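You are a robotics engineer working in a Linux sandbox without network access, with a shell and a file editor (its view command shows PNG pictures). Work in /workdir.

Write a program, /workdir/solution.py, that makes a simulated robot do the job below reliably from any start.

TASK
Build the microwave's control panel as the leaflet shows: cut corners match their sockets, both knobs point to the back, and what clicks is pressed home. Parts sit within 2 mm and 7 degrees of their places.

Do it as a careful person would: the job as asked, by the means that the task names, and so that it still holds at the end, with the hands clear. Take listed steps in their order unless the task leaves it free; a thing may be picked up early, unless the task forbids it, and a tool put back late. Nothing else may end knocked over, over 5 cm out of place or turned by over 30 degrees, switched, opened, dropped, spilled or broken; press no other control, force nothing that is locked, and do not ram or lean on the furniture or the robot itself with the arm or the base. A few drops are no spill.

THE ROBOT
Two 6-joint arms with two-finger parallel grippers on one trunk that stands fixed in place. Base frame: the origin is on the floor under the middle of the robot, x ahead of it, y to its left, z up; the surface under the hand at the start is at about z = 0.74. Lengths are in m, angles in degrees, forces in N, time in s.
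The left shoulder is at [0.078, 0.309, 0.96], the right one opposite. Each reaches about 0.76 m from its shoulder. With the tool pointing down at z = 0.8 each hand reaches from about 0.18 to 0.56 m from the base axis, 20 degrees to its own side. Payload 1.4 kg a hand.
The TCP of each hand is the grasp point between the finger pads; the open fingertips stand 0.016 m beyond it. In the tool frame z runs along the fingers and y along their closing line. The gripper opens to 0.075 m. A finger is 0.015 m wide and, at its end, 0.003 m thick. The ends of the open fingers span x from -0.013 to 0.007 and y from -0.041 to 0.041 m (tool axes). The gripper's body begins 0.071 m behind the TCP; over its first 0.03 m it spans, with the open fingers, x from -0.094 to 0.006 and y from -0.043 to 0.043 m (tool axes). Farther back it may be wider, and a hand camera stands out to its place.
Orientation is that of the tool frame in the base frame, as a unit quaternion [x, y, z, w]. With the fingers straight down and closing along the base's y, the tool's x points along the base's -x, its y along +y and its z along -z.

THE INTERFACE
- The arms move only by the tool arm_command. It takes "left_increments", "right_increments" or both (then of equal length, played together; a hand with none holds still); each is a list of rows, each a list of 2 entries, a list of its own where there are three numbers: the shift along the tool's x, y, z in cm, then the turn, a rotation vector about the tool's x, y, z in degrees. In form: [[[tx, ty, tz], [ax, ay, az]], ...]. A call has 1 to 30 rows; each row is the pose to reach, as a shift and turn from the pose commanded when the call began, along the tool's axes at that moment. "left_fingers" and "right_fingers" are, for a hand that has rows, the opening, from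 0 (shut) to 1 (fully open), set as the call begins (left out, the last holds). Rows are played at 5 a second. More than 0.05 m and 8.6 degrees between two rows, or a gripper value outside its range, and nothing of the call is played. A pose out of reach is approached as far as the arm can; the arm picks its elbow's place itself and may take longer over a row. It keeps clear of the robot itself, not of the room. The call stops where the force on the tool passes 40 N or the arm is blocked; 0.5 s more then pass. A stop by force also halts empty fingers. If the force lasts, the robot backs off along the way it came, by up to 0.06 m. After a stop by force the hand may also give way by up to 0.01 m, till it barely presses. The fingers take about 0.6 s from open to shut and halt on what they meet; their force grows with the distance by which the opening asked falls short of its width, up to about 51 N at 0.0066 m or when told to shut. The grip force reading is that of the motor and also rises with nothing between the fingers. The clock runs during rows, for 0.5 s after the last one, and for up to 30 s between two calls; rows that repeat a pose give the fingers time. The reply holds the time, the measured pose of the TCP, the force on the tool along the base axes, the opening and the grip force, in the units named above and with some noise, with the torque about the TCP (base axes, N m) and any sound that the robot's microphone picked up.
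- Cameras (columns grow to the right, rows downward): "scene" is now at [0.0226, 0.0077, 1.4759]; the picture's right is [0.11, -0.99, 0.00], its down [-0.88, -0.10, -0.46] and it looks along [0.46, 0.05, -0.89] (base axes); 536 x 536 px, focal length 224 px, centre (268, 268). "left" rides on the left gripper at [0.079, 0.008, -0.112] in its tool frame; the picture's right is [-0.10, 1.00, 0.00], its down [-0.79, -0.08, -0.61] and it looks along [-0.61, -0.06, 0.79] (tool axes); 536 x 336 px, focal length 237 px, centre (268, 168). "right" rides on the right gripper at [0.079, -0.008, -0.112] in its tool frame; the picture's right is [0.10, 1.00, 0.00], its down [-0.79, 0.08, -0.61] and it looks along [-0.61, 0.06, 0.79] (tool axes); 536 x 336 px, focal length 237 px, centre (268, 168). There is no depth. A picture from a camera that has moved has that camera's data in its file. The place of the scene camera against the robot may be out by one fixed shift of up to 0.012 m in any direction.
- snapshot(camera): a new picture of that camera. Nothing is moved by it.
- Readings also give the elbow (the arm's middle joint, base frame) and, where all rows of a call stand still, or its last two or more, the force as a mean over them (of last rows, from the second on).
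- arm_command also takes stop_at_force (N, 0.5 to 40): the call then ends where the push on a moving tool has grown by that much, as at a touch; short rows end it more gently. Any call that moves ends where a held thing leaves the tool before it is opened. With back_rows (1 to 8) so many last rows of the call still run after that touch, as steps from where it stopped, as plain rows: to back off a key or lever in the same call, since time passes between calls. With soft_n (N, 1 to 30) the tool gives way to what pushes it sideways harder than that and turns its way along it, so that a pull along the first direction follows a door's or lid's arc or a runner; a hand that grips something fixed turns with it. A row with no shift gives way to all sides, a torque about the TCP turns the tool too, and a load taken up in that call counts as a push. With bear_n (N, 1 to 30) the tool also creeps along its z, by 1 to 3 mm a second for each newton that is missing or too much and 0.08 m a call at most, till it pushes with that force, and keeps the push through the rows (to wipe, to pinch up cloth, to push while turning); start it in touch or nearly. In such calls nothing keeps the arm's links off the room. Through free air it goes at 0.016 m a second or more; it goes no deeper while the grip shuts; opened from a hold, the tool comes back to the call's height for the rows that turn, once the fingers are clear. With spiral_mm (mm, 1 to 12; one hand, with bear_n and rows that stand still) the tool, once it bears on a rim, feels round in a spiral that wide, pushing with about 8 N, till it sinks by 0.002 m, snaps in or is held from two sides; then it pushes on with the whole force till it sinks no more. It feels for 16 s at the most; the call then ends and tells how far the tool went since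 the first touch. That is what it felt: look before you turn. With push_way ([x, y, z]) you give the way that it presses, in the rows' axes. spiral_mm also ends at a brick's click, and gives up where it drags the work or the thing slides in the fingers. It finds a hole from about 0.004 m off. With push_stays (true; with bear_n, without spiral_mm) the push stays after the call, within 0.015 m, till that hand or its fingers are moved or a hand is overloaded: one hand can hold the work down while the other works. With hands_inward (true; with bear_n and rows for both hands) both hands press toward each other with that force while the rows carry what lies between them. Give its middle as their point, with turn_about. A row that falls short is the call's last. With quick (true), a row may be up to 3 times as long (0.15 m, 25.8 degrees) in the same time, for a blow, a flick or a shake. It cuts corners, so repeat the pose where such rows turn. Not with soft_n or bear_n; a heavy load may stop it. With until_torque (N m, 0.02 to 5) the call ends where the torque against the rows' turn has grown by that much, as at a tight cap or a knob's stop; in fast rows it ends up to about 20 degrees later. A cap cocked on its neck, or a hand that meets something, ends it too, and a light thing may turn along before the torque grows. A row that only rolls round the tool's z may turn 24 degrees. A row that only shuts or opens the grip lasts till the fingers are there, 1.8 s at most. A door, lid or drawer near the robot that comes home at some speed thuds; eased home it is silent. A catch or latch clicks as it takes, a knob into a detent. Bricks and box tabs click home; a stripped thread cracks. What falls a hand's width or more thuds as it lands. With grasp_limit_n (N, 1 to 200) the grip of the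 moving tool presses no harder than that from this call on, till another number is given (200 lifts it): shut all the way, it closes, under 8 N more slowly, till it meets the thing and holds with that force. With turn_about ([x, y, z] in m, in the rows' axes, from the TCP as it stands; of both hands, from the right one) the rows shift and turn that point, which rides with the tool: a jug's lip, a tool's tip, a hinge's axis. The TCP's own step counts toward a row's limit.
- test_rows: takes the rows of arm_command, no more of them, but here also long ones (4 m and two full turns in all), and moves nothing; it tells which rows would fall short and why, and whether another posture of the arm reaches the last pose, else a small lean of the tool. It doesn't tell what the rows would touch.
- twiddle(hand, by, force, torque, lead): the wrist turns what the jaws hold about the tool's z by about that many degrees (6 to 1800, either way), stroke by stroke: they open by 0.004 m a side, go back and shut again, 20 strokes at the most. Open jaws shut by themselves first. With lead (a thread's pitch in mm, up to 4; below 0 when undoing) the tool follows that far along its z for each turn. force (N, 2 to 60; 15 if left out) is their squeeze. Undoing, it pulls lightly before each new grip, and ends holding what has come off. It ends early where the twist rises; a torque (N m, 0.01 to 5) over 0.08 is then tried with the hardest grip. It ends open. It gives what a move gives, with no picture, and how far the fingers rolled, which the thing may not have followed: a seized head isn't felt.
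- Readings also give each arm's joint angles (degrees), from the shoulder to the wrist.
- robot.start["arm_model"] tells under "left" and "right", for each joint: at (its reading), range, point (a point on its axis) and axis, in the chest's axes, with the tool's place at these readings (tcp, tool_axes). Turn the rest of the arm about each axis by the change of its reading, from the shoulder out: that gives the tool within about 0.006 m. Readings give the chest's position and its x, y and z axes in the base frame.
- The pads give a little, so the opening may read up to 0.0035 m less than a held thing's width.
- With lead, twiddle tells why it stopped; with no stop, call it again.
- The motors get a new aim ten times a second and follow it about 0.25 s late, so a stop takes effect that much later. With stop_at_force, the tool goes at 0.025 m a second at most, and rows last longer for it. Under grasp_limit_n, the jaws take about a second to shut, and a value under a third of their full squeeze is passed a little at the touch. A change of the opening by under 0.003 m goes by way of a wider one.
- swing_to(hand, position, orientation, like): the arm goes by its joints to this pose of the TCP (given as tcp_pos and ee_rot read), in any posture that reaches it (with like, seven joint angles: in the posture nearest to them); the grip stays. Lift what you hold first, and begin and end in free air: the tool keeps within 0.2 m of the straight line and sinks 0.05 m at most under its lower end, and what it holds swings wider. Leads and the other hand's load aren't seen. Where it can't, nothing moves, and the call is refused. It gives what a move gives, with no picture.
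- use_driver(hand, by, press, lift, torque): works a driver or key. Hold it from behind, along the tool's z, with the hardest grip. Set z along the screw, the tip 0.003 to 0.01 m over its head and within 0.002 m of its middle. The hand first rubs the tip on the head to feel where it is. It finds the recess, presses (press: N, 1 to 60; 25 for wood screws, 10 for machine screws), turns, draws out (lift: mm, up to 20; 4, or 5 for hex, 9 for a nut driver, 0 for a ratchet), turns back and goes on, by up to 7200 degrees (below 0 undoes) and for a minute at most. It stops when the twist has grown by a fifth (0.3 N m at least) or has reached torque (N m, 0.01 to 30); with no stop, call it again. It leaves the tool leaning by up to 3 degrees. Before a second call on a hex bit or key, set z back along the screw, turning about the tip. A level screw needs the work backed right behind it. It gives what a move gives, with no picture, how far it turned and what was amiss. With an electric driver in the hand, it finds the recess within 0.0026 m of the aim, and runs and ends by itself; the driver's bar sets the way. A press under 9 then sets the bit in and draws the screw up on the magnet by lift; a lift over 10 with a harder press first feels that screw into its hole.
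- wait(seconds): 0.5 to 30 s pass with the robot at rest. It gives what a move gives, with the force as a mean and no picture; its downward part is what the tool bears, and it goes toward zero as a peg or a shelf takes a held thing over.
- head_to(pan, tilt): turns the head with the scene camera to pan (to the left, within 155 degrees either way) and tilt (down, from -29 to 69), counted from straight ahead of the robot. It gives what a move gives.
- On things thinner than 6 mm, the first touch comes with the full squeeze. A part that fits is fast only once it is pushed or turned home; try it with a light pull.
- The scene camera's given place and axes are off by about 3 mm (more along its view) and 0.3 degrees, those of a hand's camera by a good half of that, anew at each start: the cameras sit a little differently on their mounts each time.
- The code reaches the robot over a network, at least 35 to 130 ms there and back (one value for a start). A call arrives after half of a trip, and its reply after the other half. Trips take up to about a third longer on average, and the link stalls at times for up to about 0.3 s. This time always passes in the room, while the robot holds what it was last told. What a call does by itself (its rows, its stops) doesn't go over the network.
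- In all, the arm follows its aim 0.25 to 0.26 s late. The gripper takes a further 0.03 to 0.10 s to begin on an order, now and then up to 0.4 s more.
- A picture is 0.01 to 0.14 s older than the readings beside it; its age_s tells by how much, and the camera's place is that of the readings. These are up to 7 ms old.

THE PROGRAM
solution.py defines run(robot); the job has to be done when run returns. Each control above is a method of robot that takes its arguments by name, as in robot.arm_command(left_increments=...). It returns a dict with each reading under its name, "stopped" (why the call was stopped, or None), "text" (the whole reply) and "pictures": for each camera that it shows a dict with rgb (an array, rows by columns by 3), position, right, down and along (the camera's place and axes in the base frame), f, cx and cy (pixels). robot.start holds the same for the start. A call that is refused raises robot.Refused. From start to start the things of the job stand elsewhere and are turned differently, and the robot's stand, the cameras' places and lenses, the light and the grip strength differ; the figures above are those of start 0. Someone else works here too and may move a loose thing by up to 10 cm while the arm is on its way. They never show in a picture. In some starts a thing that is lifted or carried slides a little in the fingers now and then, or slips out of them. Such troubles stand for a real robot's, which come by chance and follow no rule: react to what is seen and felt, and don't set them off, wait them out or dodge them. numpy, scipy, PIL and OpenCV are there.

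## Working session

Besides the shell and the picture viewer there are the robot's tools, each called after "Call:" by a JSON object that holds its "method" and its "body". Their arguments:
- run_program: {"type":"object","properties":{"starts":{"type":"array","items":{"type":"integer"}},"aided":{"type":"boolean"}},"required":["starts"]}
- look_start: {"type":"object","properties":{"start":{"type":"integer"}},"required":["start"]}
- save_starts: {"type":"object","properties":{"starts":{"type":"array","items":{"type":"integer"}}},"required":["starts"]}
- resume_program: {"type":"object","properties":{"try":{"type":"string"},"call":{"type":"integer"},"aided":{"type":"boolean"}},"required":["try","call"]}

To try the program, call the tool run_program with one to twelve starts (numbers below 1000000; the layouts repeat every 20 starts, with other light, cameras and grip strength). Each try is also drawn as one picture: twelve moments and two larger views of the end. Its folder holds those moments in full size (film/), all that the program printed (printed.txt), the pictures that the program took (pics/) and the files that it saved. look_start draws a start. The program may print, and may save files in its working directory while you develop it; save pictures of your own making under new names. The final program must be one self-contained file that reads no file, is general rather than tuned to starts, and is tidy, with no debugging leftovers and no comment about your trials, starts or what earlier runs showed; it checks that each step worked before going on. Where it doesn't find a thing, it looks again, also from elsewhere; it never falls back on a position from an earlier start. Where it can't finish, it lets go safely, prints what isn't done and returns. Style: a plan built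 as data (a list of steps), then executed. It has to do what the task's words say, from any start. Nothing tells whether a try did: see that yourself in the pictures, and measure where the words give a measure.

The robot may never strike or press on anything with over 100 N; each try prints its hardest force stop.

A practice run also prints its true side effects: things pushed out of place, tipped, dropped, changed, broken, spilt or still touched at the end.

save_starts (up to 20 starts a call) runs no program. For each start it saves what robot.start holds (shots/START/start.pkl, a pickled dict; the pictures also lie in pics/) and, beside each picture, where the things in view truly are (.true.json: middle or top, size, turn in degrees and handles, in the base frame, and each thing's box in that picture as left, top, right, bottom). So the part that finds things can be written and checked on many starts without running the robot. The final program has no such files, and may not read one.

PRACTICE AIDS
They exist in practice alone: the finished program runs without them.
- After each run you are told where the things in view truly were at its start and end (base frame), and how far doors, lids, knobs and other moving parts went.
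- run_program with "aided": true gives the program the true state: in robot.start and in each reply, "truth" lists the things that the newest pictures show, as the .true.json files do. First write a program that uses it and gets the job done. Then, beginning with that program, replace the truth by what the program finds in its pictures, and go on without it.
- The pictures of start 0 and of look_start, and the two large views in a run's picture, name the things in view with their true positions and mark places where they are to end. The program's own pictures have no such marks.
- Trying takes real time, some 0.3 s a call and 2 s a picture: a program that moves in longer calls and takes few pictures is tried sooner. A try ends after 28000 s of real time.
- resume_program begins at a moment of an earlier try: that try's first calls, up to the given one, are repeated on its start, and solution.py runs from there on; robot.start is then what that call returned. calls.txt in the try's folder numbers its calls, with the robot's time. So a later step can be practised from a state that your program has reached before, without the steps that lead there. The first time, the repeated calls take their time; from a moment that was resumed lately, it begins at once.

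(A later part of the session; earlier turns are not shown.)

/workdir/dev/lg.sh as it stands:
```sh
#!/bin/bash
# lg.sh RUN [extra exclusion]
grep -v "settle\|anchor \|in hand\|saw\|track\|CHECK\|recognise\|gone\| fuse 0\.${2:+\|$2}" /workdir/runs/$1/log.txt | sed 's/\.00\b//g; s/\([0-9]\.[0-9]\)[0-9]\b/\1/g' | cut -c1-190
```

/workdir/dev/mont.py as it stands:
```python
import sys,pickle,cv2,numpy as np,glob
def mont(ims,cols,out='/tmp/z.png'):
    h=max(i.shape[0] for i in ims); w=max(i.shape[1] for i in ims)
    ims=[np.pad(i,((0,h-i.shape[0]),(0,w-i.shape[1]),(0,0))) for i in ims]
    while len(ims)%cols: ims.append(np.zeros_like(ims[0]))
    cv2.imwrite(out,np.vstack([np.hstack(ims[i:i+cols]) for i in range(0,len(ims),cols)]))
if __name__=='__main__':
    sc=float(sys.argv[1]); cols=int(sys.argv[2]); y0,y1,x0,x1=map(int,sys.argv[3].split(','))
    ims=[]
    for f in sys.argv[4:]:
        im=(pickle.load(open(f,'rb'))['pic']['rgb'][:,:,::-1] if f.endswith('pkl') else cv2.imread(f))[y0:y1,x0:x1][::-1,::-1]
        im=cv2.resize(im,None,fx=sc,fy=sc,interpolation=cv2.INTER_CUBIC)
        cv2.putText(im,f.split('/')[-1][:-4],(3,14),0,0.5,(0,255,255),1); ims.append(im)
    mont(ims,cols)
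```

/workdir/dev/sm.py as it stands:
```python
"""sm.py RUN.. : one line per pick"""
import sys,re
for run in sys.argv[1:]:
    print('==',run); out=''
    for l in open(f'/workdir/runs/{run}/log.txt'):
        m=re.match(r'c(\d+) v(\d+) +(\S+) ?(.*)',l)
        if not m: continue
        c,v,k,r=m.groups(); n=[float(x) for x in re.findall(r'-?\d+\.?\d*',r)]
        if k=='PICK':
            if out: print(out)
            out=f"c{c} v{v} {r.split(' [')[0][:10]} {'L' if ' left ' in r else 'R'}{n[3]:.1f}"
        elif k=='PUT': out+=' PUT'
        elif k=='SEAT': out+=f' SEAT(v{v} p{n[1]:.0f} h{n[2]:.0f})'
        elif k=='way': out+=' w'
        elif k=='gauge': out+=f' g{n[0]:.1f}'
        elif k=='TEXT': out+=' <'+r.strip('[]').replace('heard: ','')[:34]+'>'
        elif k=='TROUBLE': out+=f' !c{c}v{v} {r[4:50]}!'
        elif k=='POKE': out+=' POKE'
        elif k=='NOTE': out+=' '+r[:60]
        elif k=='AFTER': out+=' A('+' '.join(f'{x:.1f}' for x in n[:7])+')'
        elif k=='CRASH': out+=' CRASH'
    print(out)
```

```bash
cd /workdir; cp -r src src_029
python3 dev/sm.py 029_start0 029_start4 | cut -c1-520
```

```text
== 029_start0
c138 v41 fuse L0.2 SEAT(v46 p30 h-91) lay 0.58 -1.51 -1.36 -0.17 A(1.0 -0.2 -2.1 5.3 -0.3 -0.0 -0.1) centre width 31.20 POKE <snap> A(1.0 -0.1 -0.7 0.2 0.6 -0.0 -0.2)
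c191 v53 buzzer R0.0 SEAT(v59 p25 h-1) w <snap>
c226 v61 relay L0.0 SEAT(v66 p17 h-91) w <snap>
c252 v68 display mo L0.0 SEAT(v73 p16 h-91) w <snap>
c278 v75 timer L0.3 <stopped in row 5 (left hand): the > !c288v79 left arm was stopped: stopped in row 5 (left h!
c293 v80 timer L0.3 realigned [-0.06 -0.04 0.03 -0.09 0.03 0.02] SEAT(v85 p30 h-91) w A(1.0 0.0 -0.1 0.2 -0.2 1.2 -3.5)
c322 v89 selector L1.0 PUT
c342 v95 selector L0.0 SEAT(v100 p23 h-91) w A(1.0 0.0 0.5 -0.1 1.3 1.8 -0.3)
c374 v104 microswitc R0.0 SEAT(v109 p17 h89) w <snap>
c402 v111 microswitc R0.0 SEAT(v116 p19 h89) w <snap>
c438 v119 door plung R0.0 SEAT(v124 p17 h88) w A(1.0 0.2 -0.4 0.7 -0.5 -0.7 -0.3)
c470 v129 start keyc R0.7 SEAT(v134 p24 h89) w w A(1.0 -0.1 -0.3 0.5 0.1 1.2 -0.7)
c509 v140 stop keyca L6.6 PUT
c537 v147 stop keyca R0.0 SEAT(v152 p17 h89) w g-2.0 w A(1.0 0.4 0.1 1.5 -0.4 -2.2 0.4) A(2.0 0.0 0.3 -0.1 1.0 0.2 -0.5) A(2.0 -0.0 0.2 0.5 0.6 -0.2 -0.0) A(2.0 0.3 -0.1 1.0 -0.2 -0.7 0.8) A(1.0 -0.3 -0.0 1.1 0.4 2.6 0.4) A(1.0 0.3 0.1 1.1 0.3 -2.3 0.9)
c601 v166 fascia R1.0 !c604v167 fascia lies another way round! A(2.0 -0.1 0.3 0.1 -0.0 0.2 0.4) A(2.0 -0.1 0.3 0.4 0.8 -0.2 -0.3) A(2.0 0.5 -0.2 0.8 -0.1 -1.0 0.3) A(1.0 -0.3 -0.1 1.2 0.2 2.7 0.4) A(1.0 0.2 -0.1 1.1 -0.4 -2.1 0.6)
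c631 v175 fascia R1.0 !c648v179  sight of the fascia! A(2.0 0.2 0.3 0.4 0.5 0.1 0.1) A(2.0 -0.2 0.3 0.6 0.8 -0.2 -0.2) A(2.0 0.5 -0.3 0.8 -0.3 -1.1 0.3) A(1.0 -0.3 -0.1 1.1 0.7 2.5 0.4) A(1.0 0.2 0.1 0.8 0.2 -1.5 0.9)
c677 v187 fascia R1.0 !c698v191  sight of the fascia! A(2.0 0.2 0.4 0.3 0.7 0.1 0.2) A(2.0 -0.1 0.2 0.6 0.6 -0.1 -0.5) A(2.0 0.5 -0.2 0.8 -0.2 -1.1 0.5) A(1.0 -0.3 -0.2 0.8 -0.2 2.4 -0.0) A(1.0 0.2 0.0 0.9 -0.3 -2.1 1.0)
c727 v199 fascia R1.1 !c751v204 fingers missed the fascia! A(2.0 0.2 0.3 0.4 0.5 0.3 -0.1) A(2.0 -0.2 0.4 0.5 0.9 -0.1 -0.3) A(2.0 0.4 -0.3 0.8 -0.3 -0.8 0.3) A(1.0 -0.3 -0.1 1.1 0.8 2.6 -1.0) A(2.0 0.5 0.5 1.2 0.2 -0.6 1.2)
c787 v213 fascia R1.2 !c812v218 fingers missed the fascia! A(2.0 0.1 0.3 0.3 -0.0 0.1 0.2) A(2.0 -0.1 0.3 0.4 0.7 -0.3 0.5) A(2.0 0.3 -0.2 1.0 -0.2 -0.7 0.6) A(1.0 -0.3 -0.1 1.0 0.7 2.3 0.2) A(2.0 0.5 0.3 1.1 -0.2 -1.0 0.8)
c848 v227 fascia R1.2 !c874v232 fingers missed the fascia! A(2.0 0.1 0.4 0.1 -0.2 -0.2 -0.1) A(2.0 -0.3 0.5 0.4 0.7 0.1 0.0) A(2.0 0.3 -0.1 0.9 -0.2 -0.8 0.6) A(1.0 -0.4 -0.2 1.2 0.3 3.0 0.1) A(2.0 0.2 0.4 1.4 -0.5 -0.0 0.7)
c910 v241 fascia R1.2 !c936v246 fingers missed the fascia! CRASH
== 029_start4
c135 v40 fuse L0.5 SEAT(v45 p37 h-89) lay 3.27 -2.51 -0.74 2.48 lay 3.55 -3.08 -1.82 2.55 lay 2.77 -1.95 -0.83 2.18 lay 2.84 -2.05 -0.89 2.21 lay 2.87 -2.07 -0.92 2.24 lay 0.53 1.58 -1.28 1.26 A(1.0 -0.1 -1.3 0.2 -1.1 -0.0 -0.1) centre width 30.50 POKE <snap> A(1.0 -0.2 -3.4 0.5 -2.3 -0.0 -0.6) centre width 0.00 A(1.0 -0.3 2.1 1.1 -0.5 -0.0 -0.1) centre width 0.00 A(1.0 0.2 1.8 3.9 -2.0 -0.0 -0.2) centre width 31.10
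c252 v65 buzzer L0.5 PUT
c276 v71 buzzer R0.0 SEAT(v76 p25 h-60) w <snap>
c307 v78 relay L0.0 SEAT(v83 p24 h1) w <snap>
c335 v85 display mo L0.0 SEAT(v90 p16 h-88) w <snap>
c367 v92 timer R1.2 SEAT(v97 p42 h91) w A(1.0 -0.0 -0.1 0.3 0.2 -0.1 2.0)
c410 v103 selector L1.2 PUT
c432 v109 selector R0.0 SEAT(v114 p22 h91) w A(1.0 -0.2 0.4 0.8 1.8 0.1 -0.1)
c460 v118 microswitc R0.0 SEAT(v123 p15 h1) w <snap>
c487 v125 microswitc R0.0 SEAT(v130 p20 h1) w <snap>
c520 v132 door plung R0.2 SEAT(v137 p30 h91) w A(1.0 -0.0 -0.0 0.1 0.7 1.1 -0.8)
c551 v141 start keyc R0.0 SEAT(v146 p15 h91) w A(1.0 0.2 0.3 0.9 1.7 -1.4 1.2)
c579 v150 stop keyca R0.0 SEAT(v155 p17 h91) w g-0.3 w A(1.0 -0.5 0.3 1.8 0.6 2.6 -0.4) A(2.0 -0.3 0.7 -0.4 1.3 0.8 0.5) A(2.0 -0.2 0.5 0.2 1.4 0.0 -0.2) A(2.0 -0.2 -0.2 0.8 0.3 0.6 0.6) A(1.0 0.2 -0.3 1.6 -1.9 -2.4 -0.4) A(1.0 -0.1 0.4 1.6 0.7 2.9 -0.0)
c646 v170 fascia R1.0 PUT
c671 v176 fascia R0.0 SEAT(v181 p16 h91) slid [-0.00 0.00 -7.00 0.00 0.00 -0.00] 0.82 w <snap>
c698 v184 bezel R0.2 slid [-0.00 -1.00 1.00 -0.00 0.00 0.00] 0.80 SEAT(v189 p30 h1) w <snap>
c729 v192 small knob R0.0 SEAT(v198 p26 h63) slid [0.00 -0.00 -0.00 -0.00 -0.00 5.00] 0.75 w <snap> A(1.0 0.1 0.1 -0.0 -0.8 -4.3 -2.0)
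c764 v201 large knob R0.0 SEAT(v206 p16 h-29) w <snap> A(1.0 0.5 -0.1 0.5 -0.4 0.6 0.2) A(2.0 0.2 -0.3 1.1 0.6 -0.1 -1.7) A(2.0 0.3 -0.5 1.4 0.3 -0.5 0.8)
```

View /workdir/runs/029_start12/film.png

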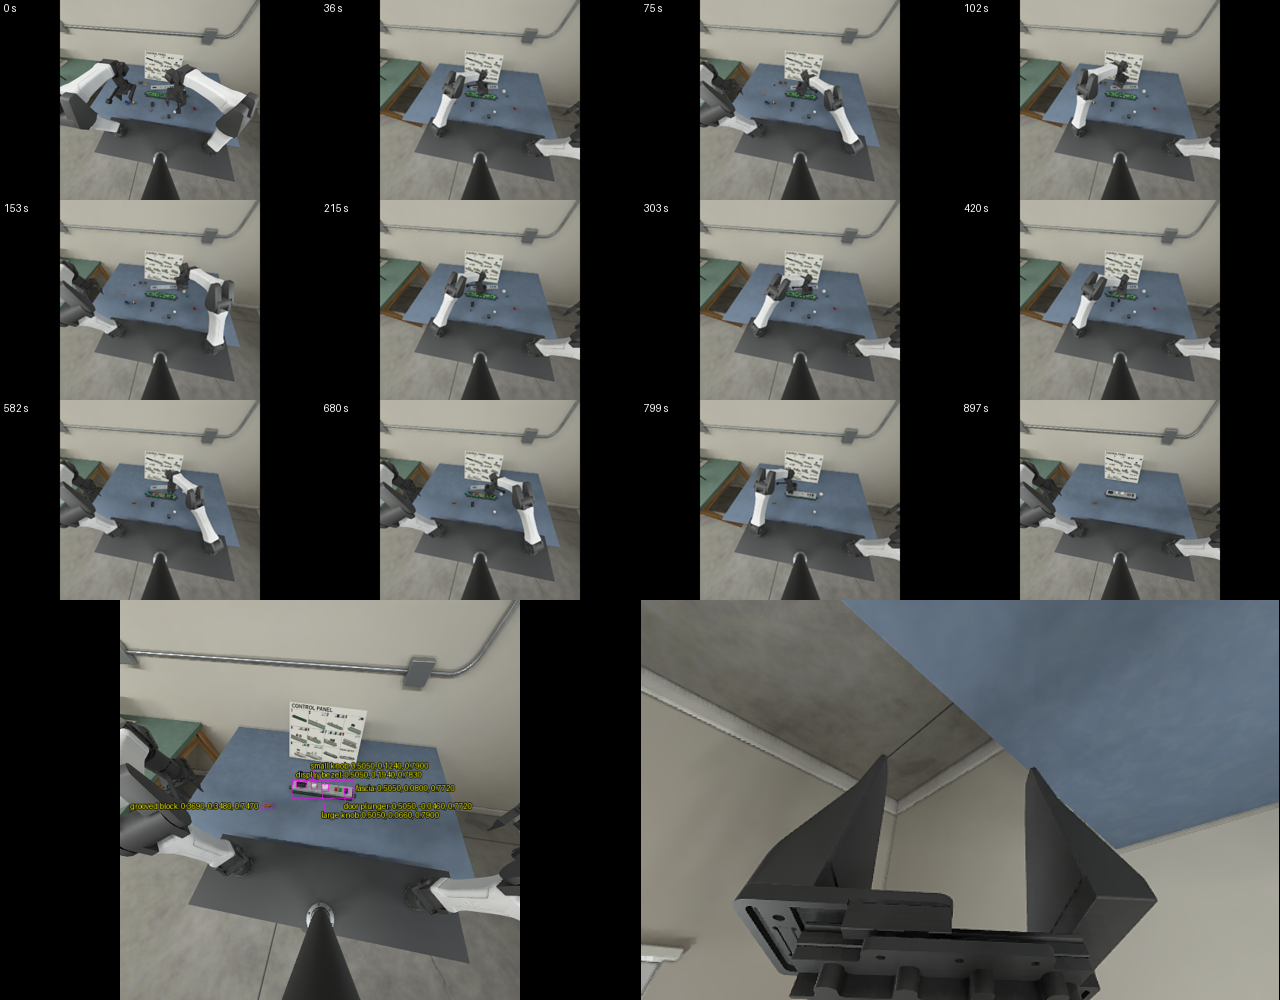

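```bash
cd /workdir; python3 dev/sm.py 029_start2 029_start5 029_start8 029_start10 029_start11 029_start12 | grep -E "^==|fuse|fascia|bezel|knob|!|w w|w g|POKE|slid|<[^s]" | sed -E 's/A\(([0-9.]+) ([^)]*) [^ )]*\)/A(\2)/g' | cut -c1-300
```

```text
== 029_start2
c138 v41 fuse L0.0 SEAT(v46 p16 h-91) lay 0.05 0.07 -0.57 0.13 A(-0.0 -0.8 4.8 0.6 -0.0) centre width 31.00 POKE <snap> A(-0.2 -2.9 0.5 -0.8 -0.0) centre width 31.10 A(0.5 -0.2 3.5 0.3 0.0)
c196 v55 buzzer L0.0 SEAT(v60 p25 h-61) w g-10.6 w A(0.3 -0.2 1.1 2.6 0.1) POKE <snap>
c548 v148 fascia L1.0 PUT
c568 v154 fascia L0.0 slid [0.00 0.00 1.00 -0.00 -0.00 0.00] 0.82 SEAT(v159 p16 h-91) w <snap>
c612 v164 bezel R1.0 PUT
c634 v170 bezel L0.0 SEAT(v175 p23 h-91) w <snap>
c667 v177 small knob R1.0 PUT
c687 v183 small knob R0.2 SEAT(v188 p30 h60) w <snap> A(0.1 0.2 0.1 0.1 -3.9)
c718 v191 large knob R0.0 SEAT(v196 p25 h28) w <snap> A(0.3 0.2 0.2 -1.6 -2.5) A(0.3 -0.4 0.8 -0.5 -0.4) A(-0.3 -0.2 0.6 0.6 -0.4)
== 029_start5
c135 v40 fuse L0.5 SEAT(v45 p30 h-88) lay 0.62 0.72 -0.22 0.29 A(0.2 -1.2 5.3 0.4 0.0) centre width 30.70 POKE <snap> A(0.2 0.8 0.4 1.8 -0.0)
c217 v60 relay L1.3 slid [-0.00 -1.00 -1.00 -1.00 0.00 -0.00] 0.85 SEAT(v65 p17 h1) w <snap>
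c460 v123 start keyc R0.7 SEAT(v128 p38 h91) w slid [8.00 0.00 -7.00 -0.00 -25.00 -0.00] 0.83 w !c485v131 right arm does not reach there! PUT slid [3.00 0.00 0.00 0.00 -7.00 -0.00] 0.52
c525 v141 stop keyca R2.9 slid [-8.00 -0.00 3.00 0.00 27.00 0.00] 0.82 PUT
c615 v165 fascia L1.4 PUT
c635 v171 fascia L0.3 SEAT(v176 p30 h-89) w <snap>
c663 v179 bezel L0.0 SEAT(v184 p17 h1) w <snap>
c692 v186 small knob R1.0 PUT
c718 v192 small knob L0.2 SEAT(v197 p23 h1) w <snap> A(-0.3 0.1 0.4 -0.0 0.0)
c750 v200 large knob R1.2 !c753v201 large knob is not where it was!
c754 v201 large knob R1.2 PUT
c778 v207 large knob R0.2 SEAT(v212 p31 h30) w <snap> A(-0.1 0.0 0.4 0.2 -0.2) A(-0.4 -0.6 1.1 0.1 -0.4) A(-0.5 -0.9 0.9 0.8 -0.2)
== 029_start8
c135 v40 fuse L0.0 slid [1.00 0.00 1.00 0.00 -0.00 -0.00] 0.78 SEAT(v45 p16 h-89) lay 0.84 1.54 1.57 -0.29 lay 0.14 0.68 0.96 -0.45 A(0.2 0.8 5.1 0.3 0.0) centre width 30.90 POKE <snap> A(0.1 0.6 0.1 0.2 0.0)
c501 v136 start keyc R0.0 SEAT(v141 p23 h90) w g-1.4 w A(1.9 -0.8 2.4 -3.0 -34.5) A(1.0 0.6 0.1 0.4 -1.8)
c611 v166 fascia L1.1 PUT
c631 v172 fascia L0.0 SEAT(v177 p16 h-90) slid [-0.00 0.00 -1.00 -0.00 1.00 -0.00] 0.63 w <snap>
c663 v180 bezel L0.0 SEAT(v185 p16 h-0) w <snap>
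c692 v187 small knob R0.5 slid [0.00 -0.00 0.00 -0.00 -0.00 -6.00] 0.82 SEAT(v192 p39 h36) w <snap> A(-0.4 -0.1 0.8 -2.2 -1.3)
c721 v195 large knob R0.2 SEAT(v200 p31 h29) w <snap> A(0.2 0.1 0.2 -1.2 -1.1) A(-0.2 0.1 1.0 -0.9 0.0) A(-0.2 -0.3 0.7 0.9 -0.5)
== 029_start10
c138 v41 fuse L0.4 SEAT(v46 p30 h-93) lay 0.99 -0.99 -1.13 0.58 lay 0.87 -0.93 -1.06 0.47 lay 0.86 -0.89 -1.07 0.48 lay 0.82 -0.89 -1.10 0.43 A(-0.2 -1.5 5.5 0.0 -0.0) centre width 30.90 POKE <snap> A(-0.1 -1.0 0.2 -0.5 -0.0)
c541 v147 start keyc R0.0 SEAT(v152 p16 h87) w g-0.9 w A(-0.2 -0.2 0.6 -0.5 0.1)
c587 v159 stop keyca R3.1 slid [-0.00 -1.00 1.00 -1.00 0.00 0.00] 0.76 PUT
c664 v182 fascia R1.0 PUT
c684 v188 fascia R0.0 SEAT(v193 p16 h87) w <snap>
c714 v196 bezel R0.5 SEAT(v201 p37 h-3) w <snap>
c744 v203 small knob R0.0 SEAT(v208 p23 h58) w <snap> A(-0.2 -0.1 0.6 0.9 -1.3)
c772 v211 large knob R0.0 SEAT(v216 p17 h-34) w <snap> A(0.3 0.1 0.7 0.1 0.4) A(-0.0 0.2 1.0 0.6 -0.6) A(0.2 -0.2 1.5 0.1 -0.7)
== 029_start11
c138 v41 fuse L0.2 SEAT(v46 p30 h-90) lay 0.60 -0.82 -1.27 0.22 A(-0.2 -1.7 5.4 0.7 -0.0) centre width 30.50 POKE <snap> A(-0.1 -1.4 0.1 -0.5 -0.0) centre width 30.90 A(-0.1 -1.0 0.2 -0.2 -0.0)
c311 v83 timer L3.4 slid [-2.00 -0.00 1.00 0.00 0.00 0.00] 0.75 PUT
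c598 v163 fascia R1.0 PUT
c619 v169 fascia R0.0 SEAT(v174 p23 h90) w <snap>
c654 v177 bezel L0.0 SEAT(v182 p16 h0) w <snap>
c696 v185 small knob R0.4 SEAT(v190 p30 h-1) w <snap> A(0.3 0.1 0.7 2.6 -1.5)
c725 v193 large knob R0.0 SEAT(v198 p16 h30) w <snap> A(-0.7 -0.3 0.7 6.7 0.6) A(0.0 -0.3 0.9 1.6 -0.8) A(0.3 -0.4 1.1 1.4 -1.2) A(0.0 -0.3 0.8 2.2 -0.5)
== 029_start12
c135 v40 fuse L0.0 SEAT(v45 p16 h-90) lay 1.64 -2.55 -0.64 -0.14 lay 1.81 -2.77 -0.81 -0.11 lay 1.73 -2.68 -0.76 -0.13 lay 1.81 -2.75 -0.90 -0.08 lay 0.08 0.02 -2.14 0.14 A(-0.4 -4.0 0.9 -1.2 -0.0) centre width 30.70 POKE <snap> A(-0.1 -0.1 0.1 -0.1 -0.0)
c200 v58 buzzer L0.0 SEAT(v63 p24 h-90) w w w A(0.4 -0.4 2.0 2.9 2.7) POKE <snap>
c314 v86 timer L1.1 SEAT(v91 p29 h1) w <pop> A(-0.2 0.2 0.8 -0.0 -0.0) A(0.3 -0.9 -0.1 -0.8 0.0) POKE A(-0.7 -0.0 1.2 -0.1 2.6) POKE <snap>
c580 v158 fascia L1.1 SEAT(v163 p42 h-89) w <snap>
c611 v166 bezel L0.0 SEAT(v171 p15 h-89) w <snap>
c639 v173 small knob L0.0 SEAT(v178 p17 h61) w <snap> A(-0.1 0.2 0.5 0.9 -2.2)
c669 v181 large knob R0.5 !c672v182 large knob is not where it was!
c673 v182 large knob R0.2 SEAT(v187 p30 h32) w <snap> A(0.1 0.2 0.7 0.1 -0.1) A(-0.1 0.1 1.0 1.1 -0.4) A(-0.3 -0.0 1.0 0.6 -0.7)
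```

```bash
cd /workdir; dev/lg.sh 029_start4 | awk '/^c(13[5-9]|1[4-9][0-9]|2[0-5][0-9]) /' | cut -c1-150 | head -60
```

```text
c135 v40 PICK fuse [415.6 193.2] 113.3 left cost 0.4 width 32 opening 52 pitch 37 heading -66.6
c138 v41   inspect [419.5 195.1 11.8] 113.5 0.7 [[e fuse [411 185 755] [752 758] -66 0] [ block [411 185 747] [740 754] -66 0]]
c143 v43   gripped 30.9 50.1
c147 v45 SEAT 90.9 pitch 37.0 heading -88.8 leeway 24.9 tip 0.9
c150 v46   MISS True [0.1 -1.0 21.5 0.0 -0.6 0.5] []
c155 v47   MISS True [-1.1 -0.0 10.3 -0 0.0 0.0] []
c156 v47    felt [0 0 -1.5] [-2.0 -0.5 5.9 -0.1 0.2 -0.0]
c157 v48   MISS True [-2.5 -0.7 7.1 -0.1 0.4 -0.1] []
c157 v48 NOTE lay 3.2 -2.5 -0.7 2.4
c163 v49   MISS True [0.1 0.7 6.5 -0 -0.2 0.1] []
c164 v49    felt [0 0 -1.5] [-2.2 -1.8 6.1 -0.1 0.7 -0.0]
c165 v50   MISS True [-3.0 -1.8 7.2 -0.1 0.7 -0.0] []
c165 v50 NOTE lay 3.5 -3.0 -1.8 2.5
c170 v51   MISS True [0.4 -0.3 7.3 -0.0 -0.0 0.4] []
c176 v52   MISS True [-1.2 -0.4 9.7 -0.2 0.1 -0.1] []
c177 v52    felt [0 0 -1.5] [-1.6 -0.4 5.9 -0.1 0.3 -0.0]
c178 v53   MISS True [-1.9 -0.8 6.8 -0.1 0.4 -0.1] []
c178 v53 NOTE lay 2.7 -1.9 -0.8 2.1
c179 v53    felt [0 0 -2.5] [-1.9 -0.8 6.7 -0.2 0.3 -0.1]
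c180 v54   MISS True [-2.0 -0.8 6.9 -0.2 0.5 -0.1] []
c180 v54 NOTE lay 2.8 -2.0 -0.8 2.2
c181 v54    felt [0 0 -2.5] [-1.4 -1.8 7.0 -0.3 0.6 0.0]
c182 v55   MISS True [-2.0 -0.9 6.9 -0.2 0.7 -0.0] []
c182 v55 NOTE lay 2.8 -2.0 -0.9 2.2
c183 v55    felt [0 0 -2.5] [0.9 -0.4 6.1 0.2 -0.2 0.1]
c184 v56   MISS True [1.5 -1.2 5.9 0.1 -0.2 0.3] []
c184 v56 NOTE lay 0.5 1.5 -1.2 1.2
c188 v57   AFTER fuse 1 [-0.0 -1.3 0.2 -1.0 -0 -0.0] 0.7 0.6 []
c189 v57 NOTE centre
c199 v58 NOTE width 30.5
c202 v58 POKE fuse left pitch 30 heading -30
c208 v59   poked 10 [-0.2 0.8 3.7]
c209 v59   poked 17 [-2.0 0.7 -1.1]
c210 v59 TEXT [heard: snap]
c210 v59   poked 24 [-3.3 2.4 -3.6]
c213 v60   AFTER fuse 1 [-0.2 -3.3 0.4 -2.3 -0.0 -0.6] 0.8 0.8 [[e fuse [507 -52 766] [761 770] -90 5]]
c214 v60 NOTE centre
c224 v61 NOTE width 0
c227 v62   AFTER fuse 1 [-0.2 2.1 1.0 -0.5 -0 -0.0] 0.7 0.6 []
c228 v62 NOTE centre
c236 v63 NOTE width 0
c239 v64   AFTER fuse 1 [0.1 1.7 3.9 -2.0 -0 -0.1] 0.7 0.6 []
c240 v64 NOTE centre
c249 v65 NOTE width 31.1
c252 v65 PICK buzzer [572.6 371.6] 1.9 left cost 0.4 width 16 opening 36 pitch 37 heading 61.9
c256 v66   inspect [576.3 372.9 0.0] -4.4 0.8 [[buzzer [569 358 747] [740 754] 25 0]]
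```

```bash
cd /workdir; grep -E "^c(18[89]|19[0-9]|21[3-9]|22[0-9]|23[0-9]|24[0-9]) " runs/029_start4/log.txt | grep -v "in hand" | cut -c1-150; for s in 0 2 5 8 10 11 12; do echo == $s; grep "AFTER fuse" runs/029_start$s/log.txt | cut -c1-170; done; python3 dev/show.py 029_start4 4 60,200,170,370 57r 58r 60r 61r 62r 64r
```

```text
c188 v56 anchor left 12 0 0.49 1271 [0.42 -0.37 0.59 0.16 0.62 -0.16]
c188 v57   AFTER fuse 1 [-0.05 -1.34 0.20 -1.07 -0.00 -0.06] 0.70 0.69 []
c189 v57 NOTE centre
c192 v57 anchor left 12 0 0.49 1232 [0.13 0.75 -0.61 0.13 0.40 -0.24]
c192 v58   settle [2.40 -0.42 25.40]
c193 v58   settle [0.15 -0.38 2.29]
c194 v58   settle [-0.94 0.21 -0.73]
c195 v58   settle [-1.04 0.60 -2.62]
c196 v58   settle [-0.70 0.32 -1.70]
c199 v58 NOTE width 30.50
c213 v59 anchor left 12 0 0.76 1761 [1.49 0.13 -0.24 -0.12 0.04 0.08]
c213 v60   AFTER fuse 1 [-0.24 -3.36 0.49 -2.33 -0.01 -0.60] 0.86 0.85 [[e fuse [507.00 -52.00 766.00] [761.00 770.00] -90.00 5]]
c214 v60 NOTE centre
c217 v60 anchor left 12 0 0.50 1252 [0.26 0.04 -0.03 -0.01 0.38 -0.33]
c217 v61   settle [0.90 0.48 23.94]
c218 v61   settle [0.92 0.56 0.73]
c219 v61   settle [1.03 -0.05 1.82]
c220 v61   settle [0.54 0.60 -1.46]
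c221 v61   settle [-1.25 -0.06 -1.77]
c224 v61 NOTE width 0.00
c227 v61 anchor left 12 0 0.48 1277 [0.52 -0.45 0.38 0.04 0.70 -0.12]
c227 v62   AFTER fuse 1 [-0.28 2.13 1.09 -0.52 -0.00 -0.09] 0.71 0.68 []
c228 v62 NOTE centre
c231 v62 anchor left 12 0 0.50 1267 [0.78 -0.10 0.20 0.12 0.56 -0.19]
c231 v63   settle [1.85 -0.13 21.61]
c232 v63   settle [-0.57 -1.00 1.22]
c233 v63   settle [-1.47 0.08 -3.05]
c234 v63   settle [0.71 -0.73 0.61]
c236 v63 NOTE width 0.00
c239 v63 anchor left 12 0 0.49 1277 [0.30 -0.38 0.66 0.04 0.60 -0.12]
c239 v64   AFTER fuse 1 [0.19 1.77 3.92 -2.02 -0.00 -0.19] 0.70 0.67 []
c240 v64 NOTE centre
c243 v64 anchor left 12 0 0.50 1251 [0.17 0.33 -0.33 0.10 0.35 -0.21]
c243 v65   settle [0.84 0.30 23.57]
c244 v65   settle [-0.64 -0.08 0.73]
c245 v65   settle [-2.26 0.15 -2.32]
c246 v65   settle [-0.16 1.19 -1.39]
c247 v65   settle [1.03 0.72 -0.13]
c249 v65 NOTE width 31.10
== 0
c168 v50   AFTER fuse 1 [-0.18 -2.08 5.31 -0.29 -0.00 -0.06] 0.84 0.77 [[e fuse [507.00 -2.00 770.00] [766.00 773.00] -90.00 3]]
c188 v53   AFTER fuse 1 [-0.08 -0.69 0.16 0.59 -0.00 -0.18] 0.85 0.85 [[e fuse [505.00 -2.00 765.00] [761.00 769.00] -89.00 78]]
== 2
c163 v50   AFTER fuse 1 [-0.03 -0.75 4.76 0.55 -0.00 -0.08] 0.85 0.70 [[e fuse [506.00 48.00 769.00] [766.00 773.00] -90.00 1]]
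c184 v53   AFTER fuse 1 [-0.24 -2.89 0.45 -0.75 -0.00 -0.51] 0.82 0.82 [[e fuse [507.00 48.00 766.00] [761.00 770.00] -90.00 4]]
c195 v55   AFTER fuse 1 [0.49 -0.22 3.49 0.34 0.00 0.13] 0.82 0.76 [[e fuse [505.00 48.00 766.00] [762.00 770.00] -90.00 3]]
== 5
c162 v49   AFTER fuse 1 [0.19 -1.18 5.33 0.40 0.00 -0.12] 0.85 0.73 [[e fuse [554.00 48.00 770.00] [766.00 773.00] 90.00 6]]
c181 v52   AFTER fuse 1 [0.18 0.79 0.44 1.77 -0.00 -0.67] 0.85 0.84 [[e fuse [555.00 48.00 765.00] [761.00 769.00] 90.00 11]]
== 8
c165 v50   AFTER fuse 1 [0.16 0.79 5.06 0.29 0.00 -0.07] 0.86 0.61 [[e fuse [506.00 98.00 770.00] [767.00 773.00] 90.00 0]]
c192 v53   AFTER fuse 1 [0.07 0.57 0.11 0.17 0.00 -0.43] 0.84 0.84 [[e fuse [505.00 98.00 765.00] [761.00 769.00] 90.00 19]]
== 10
c171 v54   AFTER fuse 1 [-0.22 -1.46 5.49 0.00 -0.00 -0.08] 0.85 0.68 []
c194 v57   AFTER fuse 1 [-0.12 -1.00 0.23 -0.48 -0.00 -0.25] 0.87 0.87 []
== 11
c169 v51   AFTER fuse 1 [-0.20 -1.74 5.36 0.73 -0.00 0.08] 0.79 0.62 []
c194 v54   AFTER fuse 1 [-0.12 -1.44 0.09 -0.48 -0.00 -0.47] 0.85 0.85 []
c204 v56   AFTER fuse 1 [-0.06 -0.99 0.23 -0.23 -0.00 0.01] 0.77 0.77 []
== 12
c175 v55   AFTER fuse 1 [-0.40 -3.95 0.89 -1.18 -0.00 -0.08] 0.84 0.78 [[e fuse [509.00 98.00 766.00] [761.00 772.00] -87.00 38]]
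c199 v58   AFTER fuse 1 [-0.08 -0.12 0.10 -0.12 -0.00 -0.29] 0.86 0.86 [[e fuse [505.00 98.00 765.00] [760.00 769.00] -90.00 35]]
c345 v96   AFTER fuse 1 [0.26 -0.92 -0.06 -0.78 0.00 0.11] 0.85 0.85 [[e fuse [505.00 98.00 765.00] [760.00 769.00] -90.00 33]]
```

View /tmp/z.png

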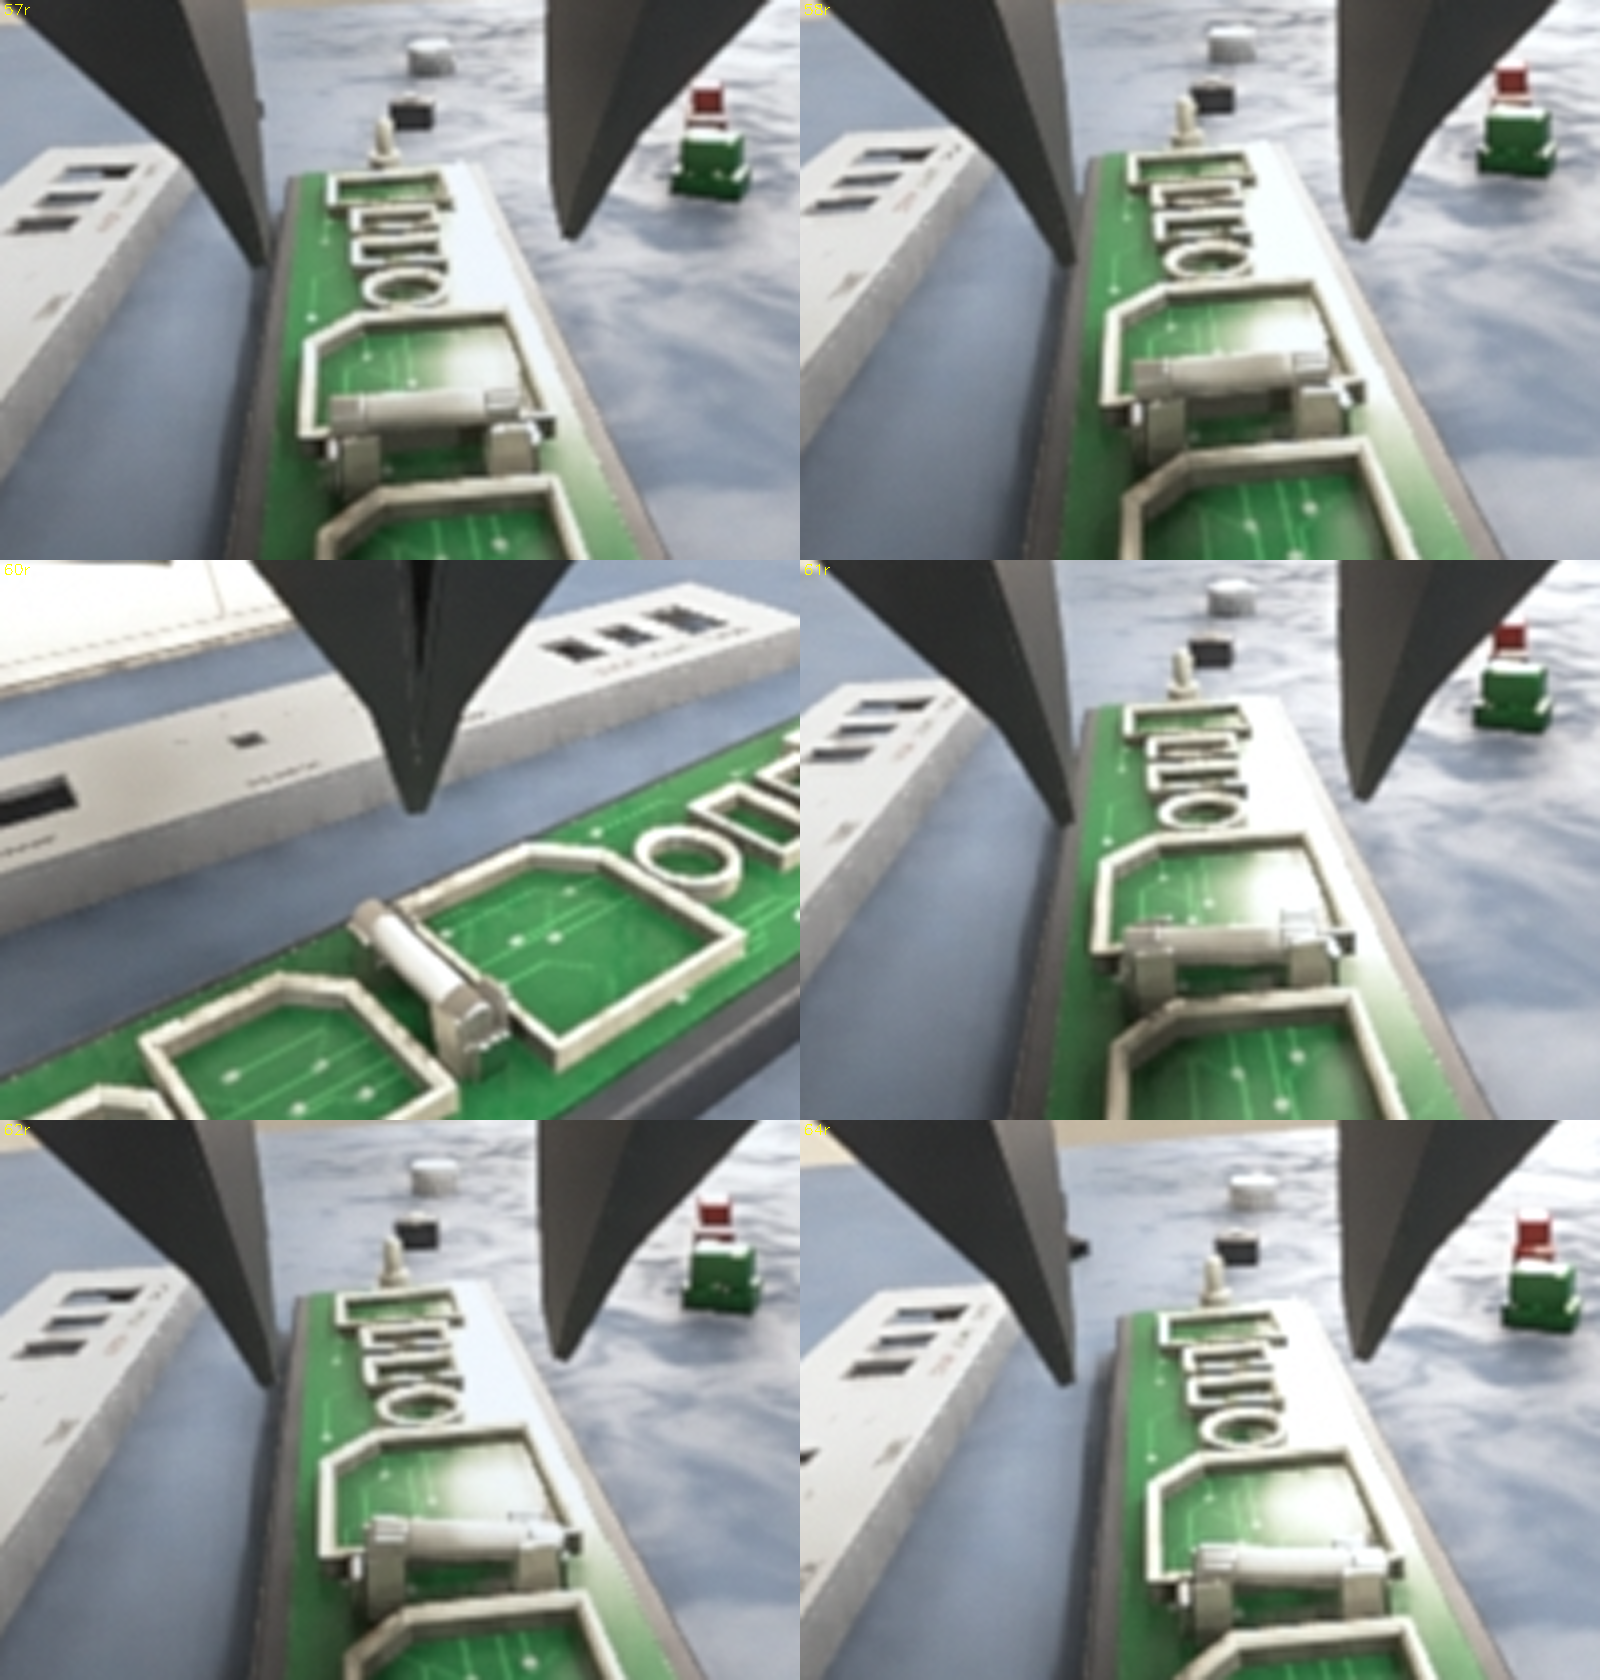

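```bash
cd /workdir; for s in 12 10 8 0; do echo == $s; awk '/PICK buzzer/{exit} /SEAT/{f=1} f' runs/029_start$s/log.txt | grep -E "MISS|felt|lay|in hand|anchor" | head -32 | sed 's/\.00\b//g; s/\([0-9]\.[0-9]\)[0-9]\b/\1/g' | cut -c1-120 | awk '/lay/{n++} n<2'; done; python3 dev/show.py 029_start12 6 90,190,190,350 47r 48r 48 51r 54r 55r
```

```text
== 12
c150 v45 anchor left 15 0 0.7 1191 [0.1 0.1 -0.0 -0.1 0.3 0.0]
c150 v46   in hand [0.0 -0.0 -0.1 0.0 -0.0 0.0] 0.8 opening 30.3
c150 v46   MISS True [0.9 -2.3 23.0 -0.4 -0.2 0.3] [[e fuse [508 101 789] [785 792] -90 2]]
c155 v46 anchor left 16 0 0.7 1109 [0.1 0.1 0.3 -0.0 0.3 -0.0]
c155 v47   in hand [0.0 0.0 -0.0 -0.0 0.0 0] 0.8 opening 30.3
c155 v47   MISS True [-0.3 0.2 9.1 -0.0 -0.2 -0.1] [[e fuse [505 99 775] [771 779] -91 2]]
c156 v47    felt [0 0 -1.5] [-2.6 -0.6 3.6 0.0 0.5 1.2]
c157 v47 anchor left 16 0 0.7 1058 [0.1 0.1 -0.2 -0.1 0.2 -0.1]
c157 v48   in hand [-0.0 -0 0.2 -0 -0.0 -0] 0.8 opening 30.3
c157 v48   MISS True [-2.5 -0.6 4.5 0.0 0.5 1.4] [[e fuse [506 97 770] [766 774] -89 2]]
c157 v48 NOTE lay 1.6 -2.5 -0.6 -0.1
c158 v48    felt [0 0 -2.5] [-2.5 -0.5 4.3 0.0 0.5 0.7]
c159 v48 anchor left 16 0 0.7 1063 [0.0 0.3 -0.3 -0.1 0.1 -0.2]
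c159 v49   in hand [-0 -0.0 0.0 -0 -0.0 -0] 0.8 opening 30.3
c159 v49   MISS True [-2.7 -0.8 4.5 0.0 0.5 0.8] [[e fuse [506 97 770] [766 774] -90 2]]
== 10
c154 v46 anchor left 13 0 0.7 1098 [0.6 0.4 -0.7 0.1 0.4 -0.2]
c154 v47   in hand [0.0 0.1 0.0 0.0 0.0 0.0] 0.8 opening 30.8
c154 v47   MISS True [-1.8 -0.7 23.6 -0.0 -0.2 0.1] []
c157 v47 anchor left 14 0 0.7 1138 [0.4 -0.2 -0.1 0.2 0.3 -0.3]
c157 v48   in hand [0 0.0 -0.0 0.0 -0.0 0.0] 0.8 opening 30.8
c157 v48   MISS True [-1.8 0.8 9.5 0.1 -0 0.1] []
c159 v48 anchor left 14 0 0.7 1134 [0.1 -0.2 0.0 0.2 0.3 -0.2]
c159 v49   in hand [-0 0.0 0.0 0.0 0.0 -0] 0.8 opening 30.8
c159 v49   MISS True [-0.7 0.2 8.3 -0.0 0.0 -0.2] []
c160 v49    felt [0 0 -1.5] [-0.9 -1.7 4.2 -0.1 0.6 0.2]
c161 v49 anchor left 14 0 0.7 1056 [-0.4 -0.8 -0.9 0.4 0.3 -0.3]
c161 v50   in hand [0.0 0.0 -0.1 0.0 -0.0 0] 0.8 opening 30.8
c161 v50   MISS True [-0.9 -1.1 5.2 0.0 0.5 0.2] []
c161 v50 NOTE lay 0.9 -0.9 -1.1 0.5
c162 v50    felt [0 0 -2.5] [-0.4 -0.5 5.2 0.1 0.3 0.4]
c163 v50 anchor left 14 0 0.7 1069 [-0.7 -0.3 -0.7 0.3 0.2 -0.2]
c163 v51   in hand [0.0 0.0 -0.0 0.0 -0.1 0.0] 0.8 opening 30.8
c163 v51   MISS True [-0.9 -1.0 5.1 -0 0.3 0.4] []
== 8
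c152 v45 anchor left 14 0 0.6 1164 [0.4 0.1 0.0 -0.1 0.3 -0.0]
c152 v46   in hand [0.0 -0.0 0.2 0.1 -0.0 -0.1] 0.8 opening 30.9
c152 v46   MISS True [1.5 3.2 24.4 1 -0.0 -0.1] [[e fuse [508 98 790] [786 793] 88 1]]
c157 v46 anchor left 15 0 0.6 1133 [0.0 0 -0.0 -0.0 0.2 -0.0]
c157 v47   in hand [-0.0 -0.0 -0.4 0.0 0.0 -0] 0.8 opening 30.9
c157 v47   MISS True [0.7 -0.6 9.4 -0.1 0.1 -0.0] [[e fuse [504 98 775] [772 779] 89 0]]
c158 v47    felt [0 0 -1.5] [1.2 1.4 4.0 0.2 -0.1 -0.1]
c159 v47 anchor left 15 0 0.6 1008 [-0.2 0.1 -0.0 -0.0 0.2 -0.1]
c159 v48   in hand [0.0 -0.0 0.2 0.0 0.0 -0.0] 0.8 opening 30.9
c159 v48   MISS True [1.5 1.5 4.4 0.1 -0.0 -0.0] [[e fuse [506 98 770] [767 774] 89 1]]
c159 v48 NOTE lay 0.8 1.5 1.5 -0.2
c160 v48    felt [0 0 -2.5] [0.8 0.9 4.4 0.2 -0.5 0.1]
c161 v48 anchor left 15 0 0.6 1015 [-0.0 0.2 0.1 0.0 0.3 -0.0]
c161 v49   in hand [0 -0.0 0.0 0.0 0.0 -0.0] 0.8 opening 30.9
c161 v49   MISS True [0.6 0.9 4.2 0.2 -0.4 -0.0] [[e fuse [506 99 770] [767 773] 89 1]]
== 0
c157 v46 anchor left 13 0 0.5 1106 [0.8 0.5 -0.3 -0.0 0.4 -0.3]
c157 v47   in hand [-0.0 0.0 -0.2 -0.0 0.1 -0.0] 0.8 opening 30.8
c157 v47   MISS True [-0.2 0.5 22.5 -0.3 -0.2 0.1] [[e fuse [504 -1 788] [784 791] -89 1]]
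c162 v47 anchor left 14 0 0.5 1125 [0.4 0.4 -0.1 0.0 0.4 -0.3]
c162 v48   in hand [-0.0 0.0 -0.1 -0.0 0.1 -0.0] 0.8 opening 30.8
c162 v48   MISS True [-1.0 1.0 8.9 0.3 -0.0 -0.0] [[e fuse [504 -2 774] [771 777] -89 1]]
c163 v48    felt [0 0 -1.5] [-0.7 -1.5 4.4 -0.3 0.1 -0.1]
c164 v48 anchor left 14 0 0.5 1064 [-0.3 0.2 -0.1 0.1 0.3 -0.3]
c164 v49   in hand [0.0 0.0 -0.4 -0.0 0.0 -0.0] 0.8 opening 30.8
c164 v49   MISS True [-1.5 -1.3 4.5 -0.3 0.2 -0.1] [[e fuse [506 -3 770] [766 774] -89 1]]
c164 v49 NOTE lay 0.5 -1.5 -1.3 -0.1
c168 v49 anchor left 14 0 0.5 1277 [0.2 0.0 0.6 -0.1 0.5 -0.2]
c172 v50 anchor left 14 0 0.5 1243 [-0.3 -0.3 0.6 -0.1 0.4 -0.2]
c181 v51 anchor left 14 0 0.8 1825 [0.1 0.3 -0.5 -0.1 -0.0 0.0]
c188 v52 anchor left 14 0 0.8 1851 [1 -1.1 0.4 -0.1 0.0 0.0]
```

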